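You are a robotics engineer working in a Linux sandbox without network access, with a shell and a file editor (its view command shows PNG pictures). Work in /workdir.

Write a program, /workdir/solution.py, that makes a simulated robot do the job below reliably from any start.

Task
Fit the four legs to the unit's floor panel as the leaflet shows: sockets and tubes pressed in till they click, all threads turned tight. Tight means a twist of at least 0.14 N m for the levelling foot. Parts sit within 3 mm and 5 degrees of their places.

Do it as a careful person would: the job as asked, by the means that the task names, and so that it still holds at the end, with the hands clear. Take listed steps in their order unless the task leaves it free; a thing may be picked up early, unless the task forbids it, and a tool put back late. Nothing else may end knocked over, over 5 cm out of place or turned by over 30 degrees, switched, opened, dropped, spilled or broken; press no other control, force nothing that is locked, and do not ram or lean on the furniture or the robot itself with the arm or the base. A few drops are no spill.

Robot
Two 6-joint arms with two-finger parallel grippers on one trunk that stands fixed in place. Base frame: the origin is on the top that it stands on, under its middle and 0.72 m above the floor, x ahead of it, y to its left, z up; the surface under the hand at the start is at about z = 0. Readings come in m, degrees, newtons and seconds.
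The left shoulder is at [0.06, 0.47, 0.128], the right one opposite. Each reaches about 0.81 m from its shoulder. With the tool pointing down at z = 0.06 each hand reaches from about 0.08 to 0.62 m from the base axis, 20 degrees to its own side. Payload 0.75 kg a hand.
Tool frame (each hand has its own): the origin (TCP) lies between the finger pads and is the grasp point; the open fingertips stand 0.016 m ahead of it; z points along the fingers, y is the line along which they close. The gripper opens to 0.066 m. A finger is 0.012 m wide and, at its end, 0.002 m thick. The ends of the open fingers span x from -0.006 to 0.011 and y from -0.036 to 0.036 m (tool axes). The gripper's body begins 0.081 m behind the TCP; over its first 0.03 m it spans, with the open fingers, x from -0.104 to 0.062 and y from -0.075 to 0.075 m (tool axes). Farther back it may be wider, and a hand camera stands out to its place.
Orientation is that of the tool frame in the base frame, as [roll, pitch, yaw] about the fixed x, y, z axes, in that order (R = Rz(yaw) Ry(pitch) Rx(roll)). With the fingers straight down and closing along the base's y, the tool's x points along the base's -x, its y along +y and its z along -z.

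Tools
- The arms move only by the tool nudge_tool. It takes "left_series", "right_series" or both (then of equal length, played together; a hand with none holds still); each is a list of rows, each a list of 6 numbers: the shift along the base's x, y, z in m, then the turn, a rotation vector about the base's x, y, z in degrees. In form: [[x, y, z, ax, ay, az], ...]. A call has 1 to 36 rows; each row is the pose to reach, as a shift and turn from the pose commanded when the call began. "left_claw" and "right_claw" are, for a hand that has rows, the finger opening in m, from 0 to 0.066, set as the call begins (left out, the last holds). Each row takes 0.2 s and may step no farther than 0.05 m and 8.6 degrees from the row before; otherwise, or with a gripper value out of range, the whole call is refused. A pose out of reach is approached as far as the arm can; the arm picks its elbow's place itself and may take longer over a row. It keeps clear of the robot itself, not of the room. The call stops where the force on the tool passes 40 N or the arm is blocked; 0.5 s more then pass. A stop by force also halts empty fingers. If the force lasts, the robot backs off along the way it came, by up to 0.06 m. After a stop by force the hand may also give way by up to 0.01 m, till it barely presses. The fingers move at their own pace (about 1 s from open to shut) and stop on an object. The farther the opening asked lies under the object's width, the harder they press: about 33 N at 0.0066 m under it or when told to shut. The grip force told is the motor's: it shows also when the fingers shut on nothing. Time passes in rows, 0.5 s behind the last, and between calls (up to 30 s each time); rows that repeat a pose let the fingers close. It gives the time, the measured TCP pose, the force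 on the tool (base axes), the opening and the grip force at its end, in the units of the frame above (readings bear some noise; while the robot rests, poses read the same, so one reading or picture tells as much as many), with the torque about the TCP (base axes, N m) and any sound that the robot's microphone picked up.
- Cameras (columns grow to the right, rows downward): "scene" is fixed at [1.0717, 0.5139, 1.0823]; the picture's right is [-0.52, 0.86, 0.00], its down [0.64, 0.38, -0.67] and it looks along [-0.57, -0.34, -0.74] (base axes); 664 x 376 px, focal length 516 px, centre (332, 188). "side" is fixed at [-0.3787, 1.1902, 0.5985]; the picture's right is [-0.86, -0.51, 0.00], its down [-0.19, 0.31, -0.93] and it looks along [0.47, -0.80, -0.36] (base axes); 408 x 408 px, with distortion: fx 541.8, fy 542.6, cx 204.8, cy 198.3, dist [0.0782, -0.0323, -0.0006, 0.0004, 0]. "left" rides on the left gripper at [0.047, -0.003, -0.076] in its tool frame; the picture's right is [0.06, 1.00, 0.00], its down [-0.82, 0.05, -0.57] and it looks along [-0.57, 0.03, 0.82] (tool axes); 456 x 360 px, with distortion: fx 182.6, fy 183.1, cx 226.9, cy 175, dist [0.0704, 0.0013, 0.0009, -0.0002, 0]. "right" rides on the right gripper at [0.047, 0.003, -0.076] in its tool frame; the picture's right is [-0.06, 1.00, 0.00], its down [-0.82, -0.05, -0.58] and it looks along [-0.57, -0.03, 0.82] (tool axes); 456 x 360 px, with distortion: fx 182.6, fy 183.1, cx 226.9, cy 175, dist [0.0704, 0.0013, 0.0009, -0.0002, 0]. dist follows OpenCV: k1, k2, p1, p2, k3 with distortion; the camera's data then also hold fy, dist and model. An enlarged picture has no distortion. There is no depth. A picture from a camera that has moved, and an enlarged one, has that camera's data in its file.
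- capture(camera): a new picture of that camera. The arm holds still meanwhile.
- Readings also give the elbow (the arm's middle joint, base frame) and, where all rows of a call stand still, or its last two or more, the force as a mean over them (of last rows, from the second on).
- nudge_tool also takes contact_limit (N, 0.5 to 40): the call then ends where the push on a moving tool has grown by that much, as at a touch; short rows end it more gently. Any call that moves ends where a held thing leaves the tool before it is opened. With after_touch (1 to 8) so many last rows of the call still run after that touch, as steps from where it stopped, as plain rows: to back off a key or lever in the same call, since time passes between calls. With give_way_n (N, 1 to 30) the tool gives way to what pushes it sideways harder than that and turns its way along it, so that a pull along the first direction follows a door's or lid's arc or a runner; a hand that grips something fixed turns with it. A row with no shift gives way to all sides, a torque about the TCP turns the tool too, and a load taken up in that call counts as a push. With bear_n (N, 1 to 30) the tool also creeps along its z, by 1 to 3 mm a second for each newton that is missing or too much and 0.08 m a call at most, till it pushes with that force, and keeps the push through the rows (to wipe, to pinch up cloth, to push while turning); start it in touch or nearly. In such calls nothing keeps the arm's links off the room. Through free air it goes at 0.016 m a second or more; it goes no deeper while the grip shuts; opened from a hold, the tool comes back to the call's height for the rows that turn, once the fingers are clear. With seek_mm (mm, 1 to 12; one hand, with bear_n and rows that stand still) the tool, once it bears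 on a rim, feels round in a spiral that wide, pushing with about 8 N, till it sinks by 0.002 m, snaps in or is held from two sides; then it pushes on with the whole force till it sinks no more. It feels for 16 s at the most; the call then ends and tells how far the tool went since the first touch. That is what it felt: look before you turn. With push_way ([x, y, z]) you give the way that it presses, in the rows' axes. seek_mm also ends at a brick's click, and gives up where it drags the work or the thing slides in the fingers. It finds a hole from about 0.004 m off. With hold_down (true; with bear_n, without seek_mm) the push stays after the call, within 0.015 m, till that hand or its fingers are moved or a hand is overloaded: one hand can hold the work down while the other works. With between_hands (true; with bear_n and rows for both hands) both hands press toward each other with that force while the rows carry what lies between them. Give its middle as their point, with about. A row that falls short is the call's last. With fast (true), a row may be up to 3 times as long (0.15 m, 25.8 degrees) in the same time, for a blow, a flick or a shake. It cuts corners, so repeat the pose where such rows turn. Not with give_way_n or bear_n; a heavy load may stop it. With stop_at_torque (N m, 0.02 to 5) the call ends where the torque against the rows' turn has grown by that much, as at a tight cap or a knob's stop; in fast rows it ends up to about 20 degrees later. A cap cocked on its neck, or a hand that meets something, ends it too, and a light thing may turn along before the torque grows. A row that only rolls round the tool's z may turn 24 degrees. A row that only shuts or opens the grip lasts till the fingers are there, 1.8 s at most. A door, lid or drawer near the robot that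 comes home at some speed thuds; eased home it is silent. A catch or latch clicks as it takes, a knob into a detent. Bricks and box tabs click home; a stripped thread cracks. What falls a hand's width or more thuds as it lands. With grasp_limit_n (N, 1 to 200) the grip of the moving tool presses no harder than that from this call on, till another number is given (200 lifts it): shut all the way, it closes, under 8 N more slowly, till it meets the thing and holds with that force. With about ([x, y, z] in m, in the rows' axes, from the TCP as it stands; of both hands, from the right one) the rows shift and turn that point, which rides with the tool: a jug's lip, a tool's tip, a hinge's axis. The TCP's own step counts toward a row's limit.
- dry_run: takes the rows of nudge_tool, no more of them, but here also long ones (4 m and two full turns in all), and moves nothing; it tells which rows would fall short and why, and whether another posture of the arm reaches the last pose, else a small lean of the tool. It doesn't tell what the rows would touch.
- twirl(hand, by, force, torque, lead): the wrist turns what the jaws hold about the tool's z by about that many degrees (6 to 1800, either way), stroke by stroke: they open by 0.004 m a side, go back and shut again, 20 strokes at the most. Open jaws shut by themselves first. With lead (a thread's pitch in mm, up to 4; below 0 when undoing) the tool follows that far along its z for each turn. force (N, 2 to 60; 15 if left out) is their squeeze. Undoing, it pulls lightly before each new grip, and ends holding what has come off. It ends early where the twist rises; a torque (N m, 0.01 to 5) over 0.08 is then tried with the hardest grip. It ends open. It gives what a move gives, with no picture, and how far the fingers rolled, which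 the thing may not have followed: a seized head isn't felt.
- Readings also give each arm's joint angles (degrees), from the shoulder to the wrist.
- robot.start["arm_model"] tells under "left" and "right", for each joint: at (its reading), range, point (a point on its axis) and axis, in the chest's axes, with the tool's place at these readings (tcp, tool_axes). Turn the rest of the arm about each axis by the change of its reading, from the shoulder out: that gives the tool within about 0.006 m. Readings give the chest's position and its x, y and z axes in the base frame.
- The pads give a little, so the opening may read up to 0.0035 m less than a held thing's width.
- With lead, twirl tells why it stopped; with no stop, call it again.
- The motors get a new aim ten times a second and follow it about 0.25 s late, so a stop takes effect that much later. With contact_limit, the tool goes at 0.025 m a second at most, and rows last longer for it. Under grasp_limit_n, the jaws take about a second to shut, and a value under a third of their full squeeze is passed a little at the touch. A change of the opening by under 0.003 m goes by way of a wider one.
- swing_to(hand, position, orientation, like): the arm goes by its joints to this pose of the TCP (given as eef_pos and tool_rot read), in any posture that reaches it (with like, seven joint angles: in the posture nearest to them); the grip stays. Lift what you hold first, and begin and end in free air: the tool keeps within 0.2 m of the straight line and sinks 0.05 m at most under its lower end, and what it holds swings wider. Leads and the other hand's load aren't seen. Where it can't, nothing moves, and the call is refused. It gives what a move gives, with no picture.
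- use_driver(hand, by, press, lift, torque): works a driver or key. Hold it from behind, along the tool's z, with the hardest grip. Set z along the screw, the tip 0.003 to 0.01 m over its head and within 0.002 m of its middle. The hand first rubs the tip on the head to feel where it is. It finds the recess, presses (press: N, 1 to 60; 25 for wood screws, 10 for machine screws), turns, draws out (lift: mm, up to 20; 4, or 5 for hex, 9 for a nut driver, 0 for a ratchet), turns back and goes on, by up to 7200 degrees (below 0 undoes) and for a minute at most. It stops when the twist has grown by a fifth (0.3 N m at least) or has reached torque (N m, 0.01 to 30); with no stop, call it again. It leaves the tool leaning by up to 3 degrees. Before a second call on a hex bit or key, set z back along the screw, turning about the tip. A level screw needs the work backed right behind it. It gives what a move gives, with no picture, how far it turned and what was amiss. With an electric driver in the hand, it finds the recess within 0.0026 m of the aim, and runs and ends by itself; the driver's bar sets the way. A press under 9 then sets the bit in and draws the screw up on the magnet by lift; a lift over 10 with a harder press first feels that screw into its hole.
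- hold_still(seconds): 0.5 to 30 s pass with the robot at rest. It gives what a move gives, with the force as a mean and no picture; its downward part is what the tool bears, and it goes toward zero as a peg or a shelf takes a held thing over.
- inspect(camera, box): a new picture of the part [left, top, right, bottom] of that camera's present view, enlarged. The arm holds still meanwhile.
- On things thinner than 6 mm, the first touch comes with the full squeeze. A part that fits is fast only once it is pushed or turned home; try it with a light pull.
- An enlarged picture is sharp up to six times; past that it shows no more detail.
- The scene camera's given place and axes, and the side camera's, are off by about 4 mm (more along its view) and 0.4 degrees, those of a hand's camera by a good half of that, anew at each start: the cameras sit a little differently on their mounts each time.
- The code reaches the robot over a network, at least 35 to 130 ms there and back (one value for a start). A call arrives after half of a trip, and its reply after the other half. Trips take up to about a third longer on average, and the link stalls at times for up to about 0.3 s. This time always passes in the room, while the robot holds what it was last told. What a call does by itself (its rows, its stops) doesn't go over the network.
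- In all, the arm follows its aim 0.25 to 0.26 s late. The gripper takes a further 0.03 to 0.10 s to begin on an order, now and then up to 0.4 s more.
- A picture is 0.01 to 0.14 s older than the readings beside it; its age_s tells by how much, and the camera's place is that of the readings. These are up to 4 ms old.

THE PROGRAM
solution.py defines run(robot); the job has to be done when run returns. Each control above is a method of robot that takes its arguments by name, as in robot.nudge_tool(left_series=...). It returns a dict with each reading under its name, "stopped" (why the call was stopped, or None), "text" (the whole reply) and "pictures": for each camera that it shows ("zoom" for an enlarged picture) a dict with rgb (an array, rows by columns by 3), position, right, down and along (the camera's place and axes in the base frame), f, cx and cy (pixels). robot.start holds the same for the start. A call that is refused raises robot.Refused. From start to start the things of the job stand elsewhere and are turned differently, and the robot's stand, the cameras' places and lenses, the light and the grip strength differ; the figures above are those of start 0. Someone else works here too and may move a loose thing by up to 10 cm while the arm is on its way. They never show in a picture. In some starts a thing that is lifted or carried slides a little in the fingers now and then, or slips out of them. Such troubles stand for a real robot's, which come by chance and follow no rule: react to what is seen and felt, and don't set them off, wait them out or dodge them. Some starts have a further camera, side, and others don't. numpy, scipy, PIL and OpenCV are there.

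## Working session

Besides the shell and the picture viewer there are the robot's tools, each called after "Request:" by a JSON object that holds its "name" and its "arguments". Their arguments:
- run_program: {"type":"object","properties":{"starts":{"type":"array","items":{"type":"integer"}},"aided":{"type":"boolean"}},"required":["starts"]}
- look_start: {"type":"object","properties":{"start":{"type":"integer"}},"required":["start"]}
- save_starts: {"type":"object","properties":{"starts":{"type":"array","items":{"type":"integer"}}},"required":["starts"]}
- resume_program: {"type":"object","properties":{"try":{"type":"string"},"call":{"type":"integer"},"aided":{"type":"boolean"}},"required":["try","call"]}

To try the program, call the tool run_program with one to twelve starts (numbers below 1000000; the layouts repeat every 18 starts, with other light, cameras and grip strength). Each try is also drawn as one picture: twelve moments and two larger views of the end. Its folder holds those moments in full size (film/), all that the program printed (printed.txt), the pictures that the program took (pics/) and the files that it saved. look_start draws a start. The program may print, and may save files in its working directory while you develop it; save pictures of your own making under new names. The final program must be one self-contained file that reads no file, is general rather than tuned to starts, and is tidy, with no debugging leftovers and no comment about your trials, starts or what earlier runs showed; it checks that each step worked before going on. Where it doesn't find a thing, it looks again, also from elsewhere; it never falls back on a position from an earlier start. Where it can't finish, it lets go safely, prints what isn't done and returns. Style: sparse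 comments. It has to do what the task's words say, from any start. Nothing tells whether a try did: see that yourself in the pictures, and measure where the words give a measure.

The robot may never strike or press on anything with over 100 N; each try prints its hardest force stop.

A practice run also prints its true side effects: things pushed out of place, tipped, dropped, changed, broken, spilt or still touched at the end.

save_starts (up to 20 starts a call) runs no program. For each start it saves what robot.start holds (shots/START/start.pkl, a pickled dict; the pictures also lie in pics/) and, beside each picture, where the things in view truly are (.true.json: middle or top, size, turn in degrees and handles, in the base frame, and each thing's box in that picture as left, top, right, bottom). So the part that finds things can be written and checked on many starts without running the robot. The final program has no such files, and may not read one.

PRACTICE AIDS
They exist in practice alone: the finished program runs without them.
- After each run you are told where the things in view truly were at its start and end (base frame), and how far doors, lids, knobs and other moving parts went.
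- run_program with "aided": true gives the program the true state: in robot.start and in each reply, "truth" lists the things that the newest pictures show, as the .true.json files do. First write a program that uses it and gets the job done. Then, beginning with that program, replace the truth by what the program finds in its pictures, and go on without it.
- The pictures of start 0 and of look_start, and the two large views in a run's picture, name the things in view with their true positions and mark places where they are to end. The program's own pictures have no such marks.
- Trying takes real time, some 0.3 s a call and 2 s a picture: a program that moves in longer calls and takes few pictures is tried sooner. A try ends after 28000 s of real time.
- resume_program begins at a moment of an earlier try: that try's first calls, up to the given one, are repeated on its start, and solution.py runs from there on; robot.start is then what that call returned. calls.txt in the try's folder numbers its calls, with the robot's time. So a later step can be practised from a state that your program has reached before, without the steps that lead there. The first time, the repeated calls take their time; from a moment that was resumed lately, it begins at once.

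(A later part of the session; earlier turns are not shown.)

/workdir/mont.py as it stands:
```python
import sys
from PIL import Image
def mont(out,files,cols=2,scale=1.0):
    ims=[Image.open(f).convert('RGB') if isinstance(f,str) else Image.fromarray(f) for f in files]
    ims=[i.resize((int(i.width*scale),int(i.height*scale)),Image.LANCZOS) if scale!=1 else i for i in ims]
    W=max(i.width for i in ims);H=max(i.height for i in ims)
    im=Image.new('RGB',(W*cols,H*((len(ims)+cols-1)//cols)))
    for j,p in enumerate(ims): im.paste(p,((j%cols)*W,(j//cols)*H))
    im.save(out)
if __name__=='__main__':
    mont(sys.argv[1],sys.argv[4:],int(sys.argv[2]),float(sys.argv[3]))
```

Request:
{"name": "run_program", "arguments": {"starts": [17], "aided": true}}

```text
start 17: the program ran to its end; ended at 119 s after 119 calls; force stops 0; side effects: none; picture: runs/003_start17/film.png
truly, at the start (base frame, m): unit floor panel middle [0.315, -0.01, 0.009], turned -90.0 degrees; leg socket middle [0.387, 0.296, 0.02], turned -161.0 degrees; leg tube middle [0.496, 0.375, 0.045], turned -131.0 degrees; levelling foot middle [0.17, 0.256, 0.018], turned -18.0 degrees; leg socket middle [0.313, -0.364, 0.02], turned -73.0 degrees; leg tube middle [0.457, -0.284, 0.045], turned -69.0 degrees; levelling foot middle [0.216, -0.374, 0.018], turned -76.0 degrees; leg socket middle [0.395, 0.403, 0.02], turned 108.0 degrees; leg tube middle [0.265, 0.417, 0.045], turned 60.0 degrees; levelling foot middle [0.285, 0.267, 0.018], turned 47.0 degrees; leg socket middle [0.17, -0.281, 0.02], turned 94.0 degrees; leg tube middle [0.42, -0.387, 0.045], turned -111.0 degrees; levelling foot middle [0.291, -0.274, 0.018], turned 40.0 degrees; leaflet middle [0.616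, -0.062, 0.092], turned -91.0 degrees; spoon rest middle [0.327, -0.488, 0.025], turned 0.0 degrees; spoon rest middle [0.419, -0.488, 0.025], turned 0.0 degrees
truly, at the end (base frame, m): unit floor panel middle [0.315, -0.01, 0.009], turned -90.0 degrees; leg socket middle [0.387, 0.296, 0.02], turned -161.0 degrees; leg tube middle [0.496, 0.375, 0.045], turned -131.0 degrees; levelling foot middle [0.17, 0.256, 0.018], turned -18.0 degrees; leg socket middle [0.313, -0.364, 0.02], turned -73.0 degrees; leg tube middle [0.457, -0.284, 0.045], turned -69.0 degrees; levelling foot middle [0.216, -0.374, 0.018], turned -76.0 degrees; leg socket middle [0.395, 0.403, 0.02], turned 108.0 degrees; leg tube middle [0.265, 0.417, 0.045], turned 60.0 degrees; levelling foot middle [0.285, 0.267, 0.018], turned 47.0 degrees; leg socket middle [0.17, -0.281, 0.02], turned 94.0 degrees; leg tube middle [0.42, -0.387, 0.045], turned -111.0 degrees; levelling foot middle [0.291, -0.274, 0.018], turned 40.0 degrees; spoon rest middle [0.235, -0.488, 0.025], turned 0.0 degrees; spoon rest middle [0.327, -0.488, 0.025], turned 0.0 degrees; cross divider middle [0.315, -0.56, 0.027], turned 0.0 degrees
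[np.float64(0.352), np.float64(-0.168), 0.25] [-2, -1, 85] [0.3274, -0.1814, 0.2299] [-179.4, -3.5, -94.7] [5.4, 7.1, 2.7] None [] 1.41
98 right [np.float64(0.16), np.float64(-0.078), 0.147] [6, -6, 55] [0.1357, -0.0958, 0.1351] [-178.0, 7.3, -124.8] [0.1, 1.0, 2.9] None [] 1.87
100 right [np.float64(0.304), np.float64(-0.259), 0.253] [8, 8, 74] [0.2755, -0.277, 0.2348] [170.0, 4.0, -106.7] [-4.4, -2.7, -3.6] None [] 2.31
102 right [np.float64(0.163), np.float64(-0.131), 0.243] [3, -3, 50] [0.1389, -0.1507, 0.2244] [-178.9, 2.8, -130.0] [-0.5, -6.9, -3.7] None [] 2.2
104 right [np.float64(0.288), np.float64(-0.146), 0.216] [0, -1, 82] [0.2597, -0.1668, 0.1981] [-179.1, -1.6, -98.4] [-4.1, -6.1, -2.9] None [] 1.75
106 right [np.float64(0.328), np.float64(-0.029), 0.218] [5, 6, 41] [0.3003, -0.0488, 0.1976] [173.5, -2.9, -138.4] [-6.9, -9.3, -3.9] None [] 1.61
108 right [np.float64(0.23), np.float64(-0.124), 0.136] [1, 5, 60] [0.2059, -0.1403, 0.1177] [175.6, -3.7, -120.8] [3.3, 6.5, 0.6] None [] 1.8
110 right [np.float64(0.326), np.float64(-0.049), 0.183] [-1, 1, 110] [0.297, -0.0671, 0.1636] [178.0, -2.0, -70.4] [-5.3, -7.5, -2.8] None [] 2.06
112 right [np.float64(0.16), np.float64(0.038), 0.239] [1, 0, 5] [0.1369, 0.0201, 0.2194] [-179.0, -0.7, -174.9] [-1.8, -12.8, -6.0] None [] 3.26
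114 right [np.float64(0.313), np.float64(-0.249), 0.143] [3, -2, 98] [0.2887, -0.2652, 0.1267] [-178.3, 1.6, -82.4] [4.7, 4.2, 1.2] None [] 2.97
116 right [np.float64(0.239), np.float64(-0.131), 0.272] [-5, 6, 30] [0.2151, -0.1507, 0.2535] [-177.5, -8.9, -150.3] [-3.3, -6.3, -4.7] None [] 2.49
118 right [0.3, -0.4, 0.3] [0, 0, 0] [0.2767, -0.4129, 0.2859] [-179.4, -1.2, 179.7] [3.4, 1.3, 4.9] None [] 3.08
taken
time: 119.1
left_eef_pos: [0.2979, 0.4363, 0.2709]
left_tool_rot: [178.5, -1.2, 168.6]
left_wrist_force: [0.4, -0.4, -0.2]
left_ft_torque: [0.0, -0.02, 0.02]
left_finger_gap: 0.0659
left_finger_force: 0.0
left_joint angles: [9.3, -21.2, 0.0, 103.3, -1.5, 99.1, -2.3]
left_elbow: [0.008, 0.4789, 0.4292]
right_eef_pos: [0.2767, -0.4129, 0.2859]
right_tool_rot: [-179.4, -1.2, 179.7]
right_wrist_force: [3.4, 1.3, 4.9]
right_ft_torque: [0.05, 0.07, -0.05]
right_finger_gap: 0.0659
right_finger_force: 0.0
right_joint angles: [15.0, -23.6, 0.0, 102.3, -0.3, 102.7, 15.2]
right_elbow: [-0.0031, -0.487, 0.427]
right joints allow a turn about the tool's z of: [160.0, -190.0]
chest position: [0.0001, -0.0002, 0.1279]
chest axes: [[1.0, 0.0, 0.0], [0.0, 1.0, 0.0], [0.0, 0.0, 1.0]]
```

```bash
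cd /workdir; sed 's/np.float64//g' runs/003_start17/printed.txt | head -80; ls runs/003_start17/pics | head -70 | tr '\n' ' '
```

```text
/workdir/runs/003_start17
18 right [0.3, -0.4, 0.3] [0, 0, 0] [0.303, -0.3977, 0.2949] [-179.8, -0.8, -179.7] [4.0, 1.8, 1.9] None [] 1.88
20 left [(0.189), (0.072), 0.17] [7, 2, -34] [0.1899, 0.0727, 0.1693] [174.9, -5.9, 146.3] [0.8, -0.7, 3.1] None [] 1.95
22 left [(0.15), (0.001), 0.212] [6, -7, -22] [0.1499, 0.0022, 0.2019] [170.6, 3.3, 157.0] [-1.8, 11.2, -4.5] None [] 1.39
24 left [(0.15), (0.043), 0.156] [-1, -8, -22] [0.1484, 0.0434, 0.143] [176.3, 6.8, 156.9] [0.5, -9.3, 1.0] None [] 1.25
26 left [(0.349), (0.15), 0.231] [8, 8, -95] [0.3465, 0.1518, 0.2233] [-170.3, -7.7, 84.6] [-7.0, 7.4, -4.4] None [] 2.71
28 left [(0.15), (0.019), 0.228] [4, 0, -28] [0.1471, 0.0228, 0.2203] [175.6, -2.8, 151.1] [-1.8, 11.0, -4.5] None [] 2.41
30 left [(0.317), (0.185), 0.203] [1, -3, -73] [0.3153, 0.1859, 0.1946] [177.7, -1.6, 107.3] [5.4, -7.0, 2.7] None [] 2.53
32 left [(0.277), (0.027), 0.181] [2, -7, -39] [0.2743, 0.0306, 0.1716] [173.7, 2.9, 140.1] [-4.1, 9.4, -4.3] None [] 1.77
34 left [(0.279), (-0.063), 0.248] [-3, -6, -10] [0.2781, -0.0256, 0.2127] [177.8, 5.1, 158.4] [-2.6, 7.0, -2.6] None [] 1.21
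36 left [(0.19), (0.054), 0.249] [-5, -7, -56] [0.1898, 0.0871, 0.2136] [173.8, 5.0, 113.3] [2.3, -6.6, 2.0] None [] 1.88
38 left [(0.15), (0.18), 0.175] [-2, -6, -40] [0.1492, 0.2166, 0.1475] [174.2, 3.8, 128.5] [2.9, -4.8, 2.0] None [] 1.9
40 left [(0.274), (0.068), 0.269] [-1, 2, -35] [0.2716, 0.1074, 0.2362] [179.9, -2.3, 133.7] [-4.6, 6.4, -4.5] None [] 2.07
42 left [(0.216), (-0.034), 0.272] [0, 5, 9] [0.2156, 0.0018, 0.238] [177.2, -6.0, 177.5] [-3.3, 12.8, -6.5] None [] 1.83
44 left [(0.289), (0.095), 0.24] [4, 7, -60] [0.2874, 0.1277, 0.2032] [-175.7, -8.4, 108.5] [5.2, -9.7, 2.7] None [] 2.39
46 left [(0.171), (0.039), 0.132] [-6, 8, 6] [0.1702, 0.0745, 0.0994] [-176.2, -8.4, 174.1] [1.7, -4.4, 0.6] None [] 2.33
48 left [(0.15), (0.046), 0.253] [7, -4, -3] [0.1478, 0.0828, 0.2196] [169.6, 0.8, 165.9] [-2.3, 8.2, -3.5] None [] 1.22
50 left [(0.15), (0.195), 0.196] [2, -8, -45] [0.1465, 0.2288, 0.1667] [170.4, 1.3, 123.8] [0.2, -5.6, 1.1] None [] 1.72
52 left [(0.15), (0.14), 0.132] [-7, 5, -24] [0.1472, 0.1769, 0.1071] [-173.5, -0.7, 143.9] [-0.3, 0.1, 3.6] None [] 1.43
54 left [(0.4), (0.133), 0.182] [-4, -4, -102] [0.3941, 0.1707, 0.1479] [174.3, 1.3, 66.9] [-6.6, 5.6, -2.5] None [] 2.68
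56 left [(0.206), (0.008), 0.164] [1, 5, -3] [0.2042, 0.0482, 0.1299] [177.4, -6.4, 165.3] [-2.7, 8.6, -1.6] None [] 3.16
58 left [(0.269), (0.1), 0.173] [7, -2, -43] [0.2654, 0.1336, 0.1368] [172.5, -6.8, 126.3] [2.9, -8.2, 0.5] None [] 1.77
60 left [(0.15), (0.127), 0.219] [7, -7, -44] [0.1483, 0.1613, 0.1872] [168.2, -3.4, 124.9] [1.3, -7.6, 1.8] None [] 1.57
62 left [(0.15), (0.011), 0.192] [-7, 2, -11] [0.1446, 0.0513, 0.1584] [-175.8, -0.6, 156.8] [-1.3, 6.6, -1.9] None [] 1.43
64 left [(0.202), (0.281), 0.235] [-7, -2, -77] [0.2004, 0.3145, 0.2078] [176.9, 6.0, 92.1] [3.0, -3.7, 2.4] None [] 2.38
66 left [(0.231), (0.168), 0.203] [-4, 6, -58] [0.2275, 0.2099, 0.1693] [-174.6, -0.1, 110.6] [-2.7, 5.3, -1.5] None [] 1.54
68 left [0.3, 0.4, 0.3] [0, 0, 0] [0.2962, 0.4349, 0.2681] [178.5, -1.7, 168.2] [-3.6, -0.4, -4.6] None [] 1.85
70 right [(0.4), (-0.158), 0.207] [-5, 6, 96] [0.3993, -0.1593, 0.1982] [172.5, -5.2, -84.1] [-7.6, -7.2, -4.6] None [] 2.67
72 right [(0.372), (-0.212), 0.23] [6, -4, 87] [0.3725, -0.2079, 0.2198] [-177.3, 5.0, -92.0] [5.7, 4.9, 2.5] None [] 1.12
74 right [(0.15), (-0.05), 0.231] [7, 1, 7] [0.1509, -0.0541, 0.2229] [174.3, -0.5, -172.6] [-1.9, -8.2, -2.9] None [] 2.61
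76 right [(0.24), (-0.209), 0.159] [8, 1, 59] [0.2387, -0.2086, 0.1511] [175.0, 5.2, -121.0] [3.2, 5.0, 0.4] None [] 1.93
78 right [(0.15), (0.001), 0.246] [-5, 3, -9] [0.1521, -0.0001, 0.2366] [-173.2, -2.3, 171.3] [-2.6, -11.5, -6.7] None [] 2.22
80 right [(0.223), (-0.118), 0.217] [0, 4, 13] [0.2249, -0.1166, 0.2057] [-179.4, -4.8, -167.2] [3.4, 7.6, 1.9] None [] 1.5
82 right [(0.29), (-0.088), 0.188] [-2, 6, 11] [0.2882, -0.0911, 0.1809] [-178.1, -7.3, -169.1] [-6.2, -8.2, -3.3] None [] 0.95
84 right [(0.242), (-0.217), 0.267] [-7, -7, 47] [0.2437, -0.2135, 0.2619] [-170.1, -1.4, -133.1] [4.6, 5.9, 3.2] None [] 1.28
86 right [(0.272), (-0.131), 0.225] [-3, 3, 94] [0.2705, -0.1334, 0.2174] [176.1, -3.9, -85.7] [-4.6, -6.7, -3.6] None [] 1.88
88 right [(0.15), (-0.145), 0.206] [-5, 5, 45] [0.1527, -0.1437, 0.1969] [-179.1, -8.2, -134.6] [2.8, 7.7, 2.8] None [] 1.98
90 right [(0.332), (-0.027), 0.278] [0, 5, 49] [0.3064, -0.0426, 0.2633] [176.6, -4.0, -131.0] [-1.3, -2.5, 0.2] None [] 1.98
92 right [(0.15), (-0.163), 0.228] [-2, -3, 62] [0.1275, -0.1773, 0.213] [-175.8, -1.9, -118.3] [1.6, 6.4, 2.0] None [] 2.07
94 right [(0.351), (-0.088), 0.247] [-7, 3, 109] [0.3237, -0.1048, 0.2282] [174.3, -6.5, -71.0] [-6.0, -8.8, -4.3] None [] 2.43
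96 right [(0.352), (-0.168), 0.25] [-2, -1, 85] [0.3274, -0.1814, 0.2299] [-179.4, -3.5, -94.7] [5.4, 7.1, 2.7] None [] 1.41
98 right [(0.16), (-0.078), 0.147] [6, -6, 55] [0.1357, -0.0958, 0.1351] [-178.0, 7.3, -124.8] [0.1, 1.0, 2.9] None [] 1.87
100 right [(0.304), (-0.259), 0.253] [8, 8, 74] [0.2755, -0.277, 0.2348] [170.0, 4.0, -106.7] [-4.4, -2.7, -3.6] None [] 2.31
102 right [(0.163), (-0.131), 0.243] [3, -3, 50] [0.1389, -0.1507, 0.2244] [-178.9, 2.8, -130.0] [-0.5, -6.9, -3.7] None [] 2.2
104 right [(0.288), (-0.146), 0.216] [0, -1, 82] [0.2597, -0.1668, 0.1981] [-179.1, -1.6, -98.4] [-4.1, -6.1, -2.9] None [] 1.75
106 right [(0.328), (-0.029), 0.218] [5, 6, 41] [0.3003, -0.0488, 0.1976] [173.5, -2.9, -138.4] [-6.9, -9.3, -3.9] None [] 1.61
108 right [(0.23), (-0.124), 0.136] [1, 5, 60] [0.2059, -0.1403, 0.1177] [175.6, -3.7, -120.8] [3.3, 6.5, 0.6] None [] 1.8
110 right [(0.326), (-0.049), 0.183] [-1, 1, 110] [0.297, -0.0671, 0.1636] [178.0, -2.0, -70.4] [-5.3, -7.5, -2.8] None [] 2.06
112 right [(0.16), (0.038), 0.239] [1, 0, 5] [0.1369, 0.0201, 0.2194] [-179.0, -0.7, -174.9] [-1.8, -12.8, -6.0] None [] 3.26
114 right [(0.313), (-0.249), 0.143] [3, -2, 98] [0.2887, -0.2652, 0.1267] [-178.3, 1.6, -82.4] [4.7, 4.2, 1.2] None [] 2.97
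116 right [(0.239), (-0.131), 0.272] [-5, 6, 30] [0.2151, -0.1507, 0.2535] [-177.5, -8.9, -150.3] [-3.3, -6.3, -4.7] None [] 2.49
118 right [0.3, -0.4, 0.3] [0, 0, 0] [0.2767, -0.4129, 0.2859] [-179.4, -1.2, 179.7] [3.4, 1.3, 4.9] None [] 3.08
taken
time: 119.1
left_eef_pos: [0.2979, 0.4363, 0.2709]
left_tool_rot: [178.5, -1.2, 168.6]
left_wrist_force: [0.4, -0.4, -0.2]
left_ft_torque: [0.0, -0.02, 0.02]
left_finger_gap: 0.0659
left_finger_force: 0.0
left_joint angles: [9.3, -21.2, 0.0, 103.3, -1.5, 99.1, -2.3]
left_elbow: [0.008, 0.4789, 0.4292]
right_eef_pos: [0.2767, -0.4129, 0.2859]
right_tool_rot: [-179.4, -1.2, 179.7]
right_wrist_force: [3.4, 1.3, 4.9]
right_ft_torque: [0.05, 0.07, -0.05]
right_finger_gap: 0.0659
right_finger_force: 0.0
right_joint angles: [15.0, -23.6, 0.0, 102.3, -0.3, 102.7, 15.2]
right_elbow: [-0.0031, -0.487, 0.427]
right joints allow a turn about the tool's z of: [160.0, -190.0]
chest position: [0.0001, -0.0002, 0.1279]
chest axes: [[1.0, 0.0, 0.0], [0.0, 1.0, 0.0], [0.0, 0.0, 1.0]]
000_left.json 000_left.png 000_right.json 000_right.png 000_scene.json 000_scene.png 000_side.json 000_side.png 001_zoom.json 001_zoom.png 002_zoom.json 002_zoom.png 003_zoom.json 003_zoom.png 004_zoom.json 004_zoom.png 005_zoom.json 005_zoom.png 006_zoom.json 006_zoom.png 007_zoom.json 007_zoom.png 008_zoom.json 008_zoom.png 009_zoom.json 009_zoom.png 010_zoom.json 010_zoom.png 011_zoom.json 011_zoom.png 012_zoom.json 012_zoom.png 013_zoom.json 013_zoom.png 014_zoom.json 014_zoom.png 015_zoom.json 015_zoom.png 016_zoom.json 016_zoom.png 017_zoom.json 017_zoom.png 019_right.json 019_right.png 022_left.json 022_left.png 024_left.json 024_left.png 026_left.json 026_left.png 029_left.json 029_left.png 031_left.json 031_left.png 034_left.json 034_left.png 036_left.json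 036_left.png 038_left.json 038_left.png 041_left.json 041_left.png 043_left.json 043_left.png 045_left.json 045_left.png 048_left.json 048_left.png 050_left.json 050_left.png 
```

View /workdir/runs/003_start17/film.png

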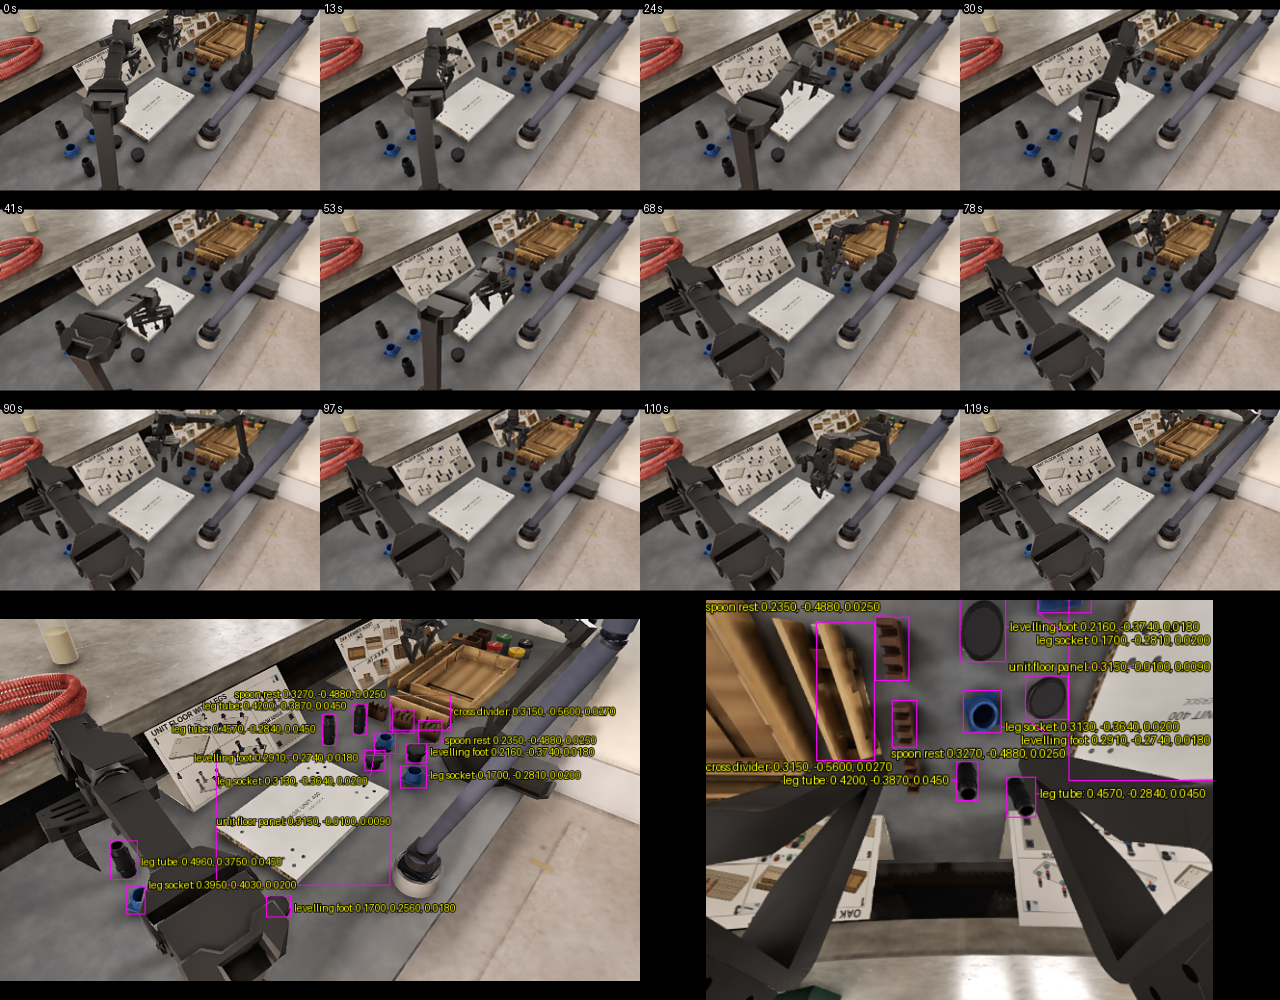

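```bash
cd /workdir; d=runs/003_start17/pics; python3 mont.py /tmp/m.png 4 0.8 $d/0{06,07,08,09,10,11,12,13,14,15,16,17}_zoom.png;  python3 mont.py /tmp/m2.png 3 1 $(ls $d/*_left.png | sed -n '2,10p'); python3 - <<'E'
import pickle
L=pickle.load(open('/workdir/runs/003_start17/log.pkl','rb'))
print(L[34][2]['text']); print(L[34][2].keys()); print(L[35][2])
E
```

```text
time: 21.5
left_eef_pos: [0.2781, -0.0256, 0.2127]
left_tool_rot: [177.8, 5.1, 158.4]
left_wrist_force: [-2.6, 7.0, -2.6]
left_ft_torque: [-0.06, -0.07, -0.09]
left_finger_gap: 0.0659
left_finger_force: 0.0
left_joint angles: [68.2, 48.5, 0.0, 16.1, -5.7, 113.5, 44.3]
left_elbow: [0.158, 0.2249, 0.282]
left hand out of reach, approached as far as the arm can: row 3 (row 3: the arm is stretched; short by 0.015 m and 4.0 degrees)
right_eef_pos: [0.3016, -0.3984, 0.2949]
right_tool_rot: [-179.8, -0.8, -179.7]
right_wrist_force: [2.3, 1.6, 0.8]
right_ft_torque: [0.04, -0.03, -0.01]
right_finger_gap: 0.0659
right_finger_force: 0.1
right_joint angles: [16.5, -18.4, 0.0, 96.2, 0.0, 103.1, 16.1]
right_elbow: [0.023, -0.4809, 0.432]
left joints allow a turn about the tool's z of: [220.0, -130.0]
chest position: [0.0001, -0.0002, 0.1279]
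chest axes: [[1.0, 0.0, 0.0], [0.0, 1.0, 0.0], [0.0, 0.0, 1.0]]
dict_keys(['stopped', 'text', 'time', 'left_eef_pos', 'left_tool_rot', 'left_wrist_force', 'left_ft_torque', 'left_finger_gap', 'left_finger_force', 'left_joint angles', 'left_elbow', 'left hand out of reach, approached as far as the arm can', 'right_eef_pos', 'right_tool_rot', 'right_wrist_force', 'right_ft_torque', 'right_finger_gap', 'right_finger_force', 'right_joint angles', 'right_elbow', "left joints allow a turn about the tool's z of", 'chest position', 'chest axes', 'truth', 'pictures', 'wall'])
{'stopped': None, 'text': 'taken', 'taken': '', 'truth': [{'name': 'unit floor panel', 'centre': [0.315, -0.01, 0.009], 'size': [0.364, 0.25, 0.018], 'yaw': -90.0, 'tilt': 0, 'foot_top_z': [0.0, 0.018]}, {'name': 'leg socket', 'centre': [0.387, 0.296, 0.02], 'size': [0.052, 0.052, 0.04], 'yaw': -161.0, 'tilt': 0, 'foot_top_z': [0.0, 0.04]}, {'name': 'leg tube', 'centre': [0.496, 0.375, 0.045], 'size': [0.039, 0.039, 0.09], 'yaw': -131.0, 'tilt': 0, 'foot_top_z': [0.0, 0.09]}, {'name': 'levelling foot', 'centre': [0.17, 0.256, 0.018], 'size': [0.055, 0.055, 0.036], 'yaw': -18.0, 'tilt': 0, 'foot_top_z': [0.0, 0.036]}, {'name': 'leg socket', 'centre': [0.313, -0.364, 0.02], 'size': [0.052, 0.052, 0.04], 'yaw': -73.0, 'tilt': 0, 'foot_top_z': [0.0, 0.04]}, {'name': 'leg tube', 'centre': [0.457, -0.284, 0.045], 'size': [0.039, 0.039, 0.09], 'yaw': -69.0, 'tilt': 0, 'foot_top_z': [0.0, 0.09]}, {'name': 'levelling foot', 'centre': [0.216, -0.374, 0.018], 'size': [0.055, 0.055, 0.036], 'yaw': -76.0, 'tilt': 0, 'foot_top_z': [0.0, 0.036]}, {'name': 'leg socket', 'centre': [0.395, 0.403, 0.02], 'size': [0.052, 0.052, 0.04], 'yaw': 108.0, 'tilt': 0, 'foot_top_z': [0.0, 0.04]}, {'name': 'leg tube', 'centre': [0.265, 0.417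, 0.045], 'size': [0.039, 0.039, 0.09], 'yaw': 60.0, 'tilt': 0, 'foot_top_z': [0.0, 0.09]}, {'name': 'levelling foot', 'centre': [0.285, 0.267, 0.018], 'size': [0.055, 0.055, 0.036], 'yaw': 47.0, 'tilt': 0, 'foot_top_z': [0.0, 0.036]}, {'name': 'leg socket', 'centre': [0.17, -0.281, 0.02], 'size': [0.052, 0.052, 0.04], 'yaw': 94.0, 'tilt': 0, 'foot_top_z': [0.0, 0.04]}, {'name': 'leg tube', 'centre': [0.42, -0.387, 0.045], 'size': [0.039, 0.039, 0.09], 'yaw': -111.0, 'tilt': 0, 'foot_top_z': [0.0, 0.09]}, {'name': 'levelling foot', 'centre': [0.291, -0.274, 0.018], 'size': [0.055, 0.055, 0.036], 'yaw': 40.0, 'tilt': 0, 'foot_top_z': [0.0, 0.036]}, {'name': 'spoon rest', 'centre': [0.327, -0.488, 0.025], 'size': [0.059, 0.02, 0.05], 'yaw': 0.0, 'tilt': 0, 'foot_top_z': [0.0, 0.05]}, {'name': 'spoon rest', 'centre': [0.235, -0.488, 0.025], 'size': [0.059, 0.02, 0.05], 'yaw': 0.0, 'tilt': 0, 'foot_top_z': [0.0, 0.05]}, {'name': 'spoon rest', 'centre': [0.419, -0.488, 0.025], 'size': [0.059, 0.02, 0.05], 'yaw': 0.0, 'tilt': 0, 'foot_top_z': [0.0, 0.05]}], 'pictures': {'left': {'position': array([ 0.2276, -0.0117,  0.2829]), 'right': array([0.3075, 0.9509, 0.0353]), 'down': array([ 0.719 , -0.2565,  0.646 ]), 'along': array([ 0.6233, -0.1733, -0.7626]), 'f': 182.6, 'cx': 226.9, 'cy': 175.0, 'fy': 183.1, 'dist': array([ 0.0704,  0.0013,  0.0009, -0.0002,  0.    ]), 'model': 'radial', 'age_s': 0.136}}, 'wall': 0.9904825687408447}
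```

View /tmp/m.png

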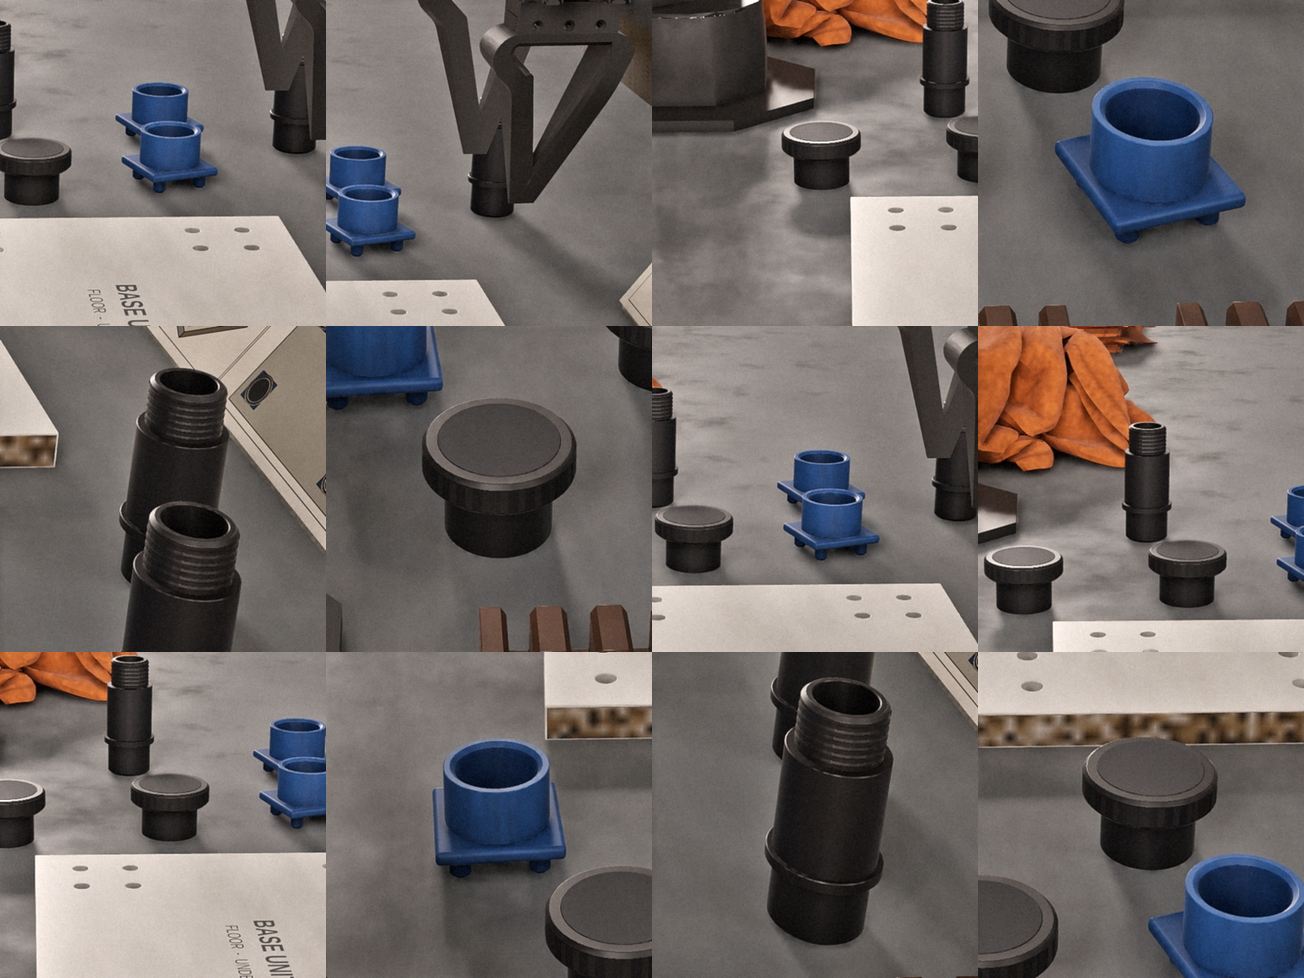

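View /tmp/m2.png

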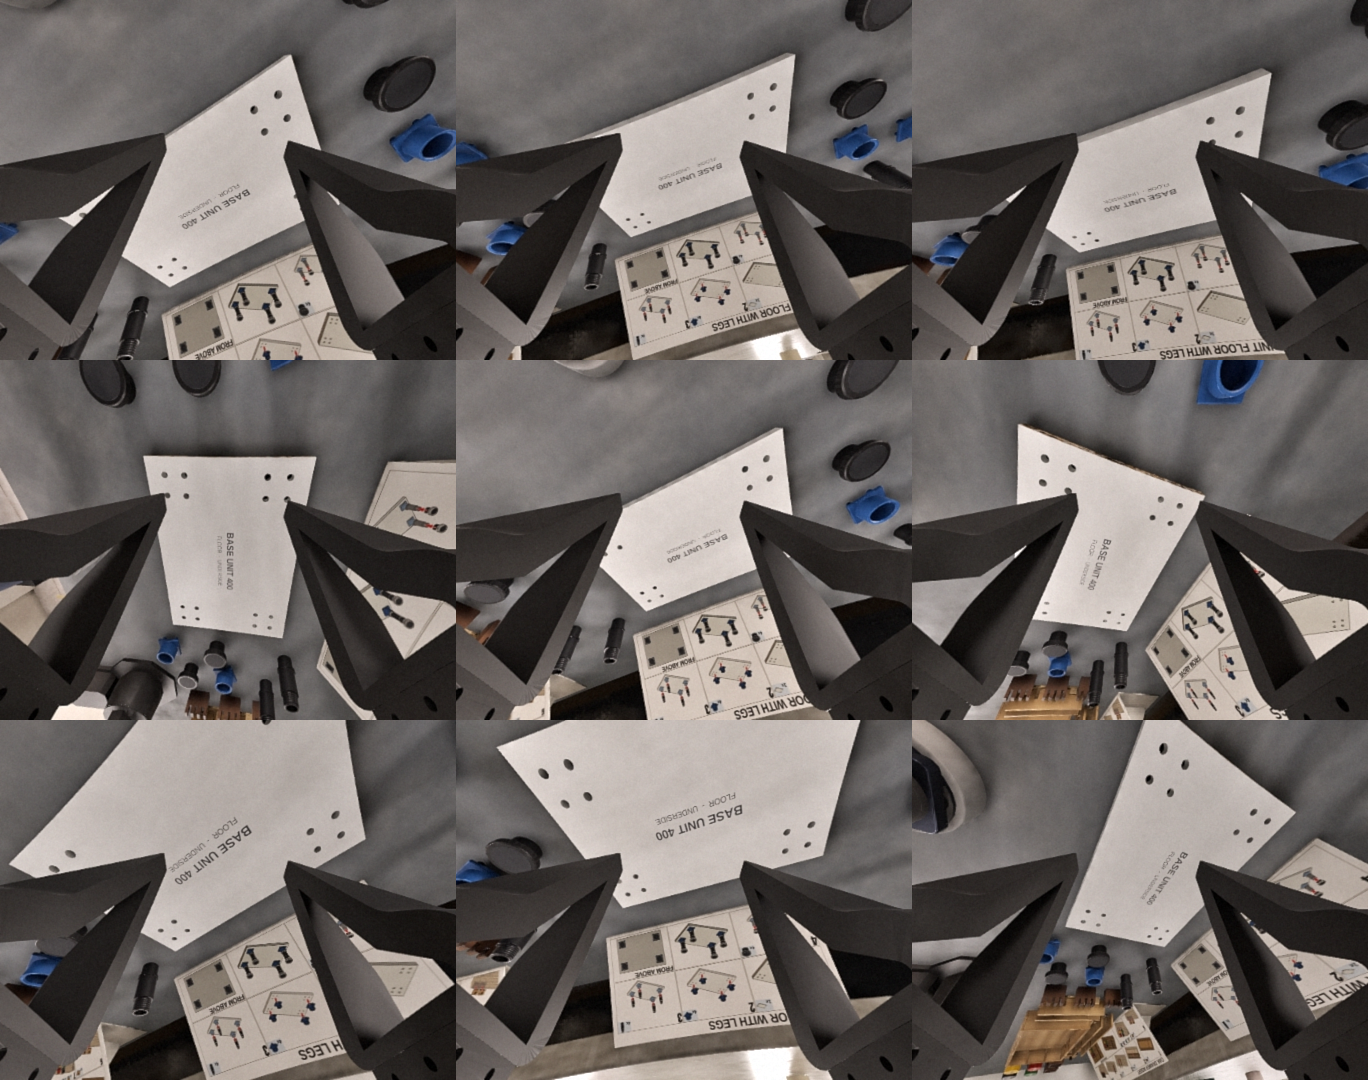

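```bash
cd /workdir; cat > dev/dl.py <<'E'
import pickle, glob, json, os, numpy as np, cv2, sys
from PIL import Image
from scipy.spatial.transform import Rotation as Rot
sys.path.insert(0,'/workdir')
from mont import mont
np.set_printoptions(precision=3,suppress=True,linewidth=170)
class Lazy(dict):
    def __missing__(s,k):
        if k=='rgb': return np.array(Image.open(s['file']).convert('RGB'))
        raise KeyError(k)
def rundir(n):
    return sorted(glob.glob('/workdir/runs/%03d_*'%n))[0] if isinstance(n,int) else n
def load(n):
    d=rundir(n)
    L=pickle.load(open(d+'/log.pkl','rb'))
    fs=sorted([f for f in glob.glob(d+'/pics/*.png') if not os.path.basename(f).startswith('000_')],key=lambda f:int(os.path.basename(f).split('_')[0]))
    need=sum(len(r['pictures']) for _,_,r in L[1:])
    if need!=len(fs): print('warning: pictures',need,len(fs))
    fs=fs[max(0,len(fs)-need):]
    i=0
    for j,(name,kw,r) in enumerate(L):
        for c in r['pictures']:
            p=r['pictures'][c]=Lazy(r['pictures'][c])
            if j==0: p['file']=d+'/pics/000_%s.png'%c
            elif i<len(fs): p['file']=fs[i]; i+=1
    return L
def proj(p,X):
    d=np.asarray(X)-p['position']
    z=d@p['along']; x=(d@p['right'])/z; y=(d@p['down'])/z
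    if 'dist' in p:
        k1,k2,p1,p2,k3=p['dist']; r2=x*x+y*y; s=1+k1*r2+k2*r2*r2
        x,y=x*s+2*p1*x*y+p2*(r2+2*x*x),y*s+p1*(r2+2*y*y)+2*p2*x*y
    return np.stack([p['cx']+p['f']*x,p['cy']+p.get('fy',p['f'])*y],-1)
def truth(i):
    T={}
    for f in sorted(glob.glob(f'/workdir/shots/{i}/pics/*.true.json')):
        for t in json.load(open(f))['things']: T[(t['name'],tuple(t['centre']))]=t
    return list(T.values())
def shot(i): return pickle.load(open(f'/workdir/shots/{i}/start.pkl','rb'))
E
cat > /tmp/a.py <<'E'
import sys; sys.path.insert(0,'/workdir/dev')
from dl import *
L=load(3)
out=[]
def rect(p,pan):
    c=np.array(pan['centre']); R=Rot.from_euler('z',pan['yaw'],degrees=True)
    xs=np.arange(-200,200.1,0.5)/1e3; ys=np.arange(140,-140.1,-0.5)/1e3
    X,Y=np.meshgrid(xs,ys); P=R.apply(np.c_[X.ravel(),Y.ravel(),0*X.ravel()+0.009])+c
    u=proj(p,P).reshape(*X.shape,2).astype('f4')
    return cv2.remap(p['rgb'],u[...,0]-.5,u[...,1]-.5,cv2.INTER_CUBIC)
out.append(rect(L[1][2]['pictures']['zoom'],L[0][2]['truth'][0]))
for i in (1,2,7,8,16): out.append(rect(shot(i)['pictures']['scene'],[t for t in truth(i) if 'panel' in t['name']][0]))
mont('/tmp/m.png',out,2,0.8)
E
python3 /tmp/a.py
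```

```text
(no output)
```

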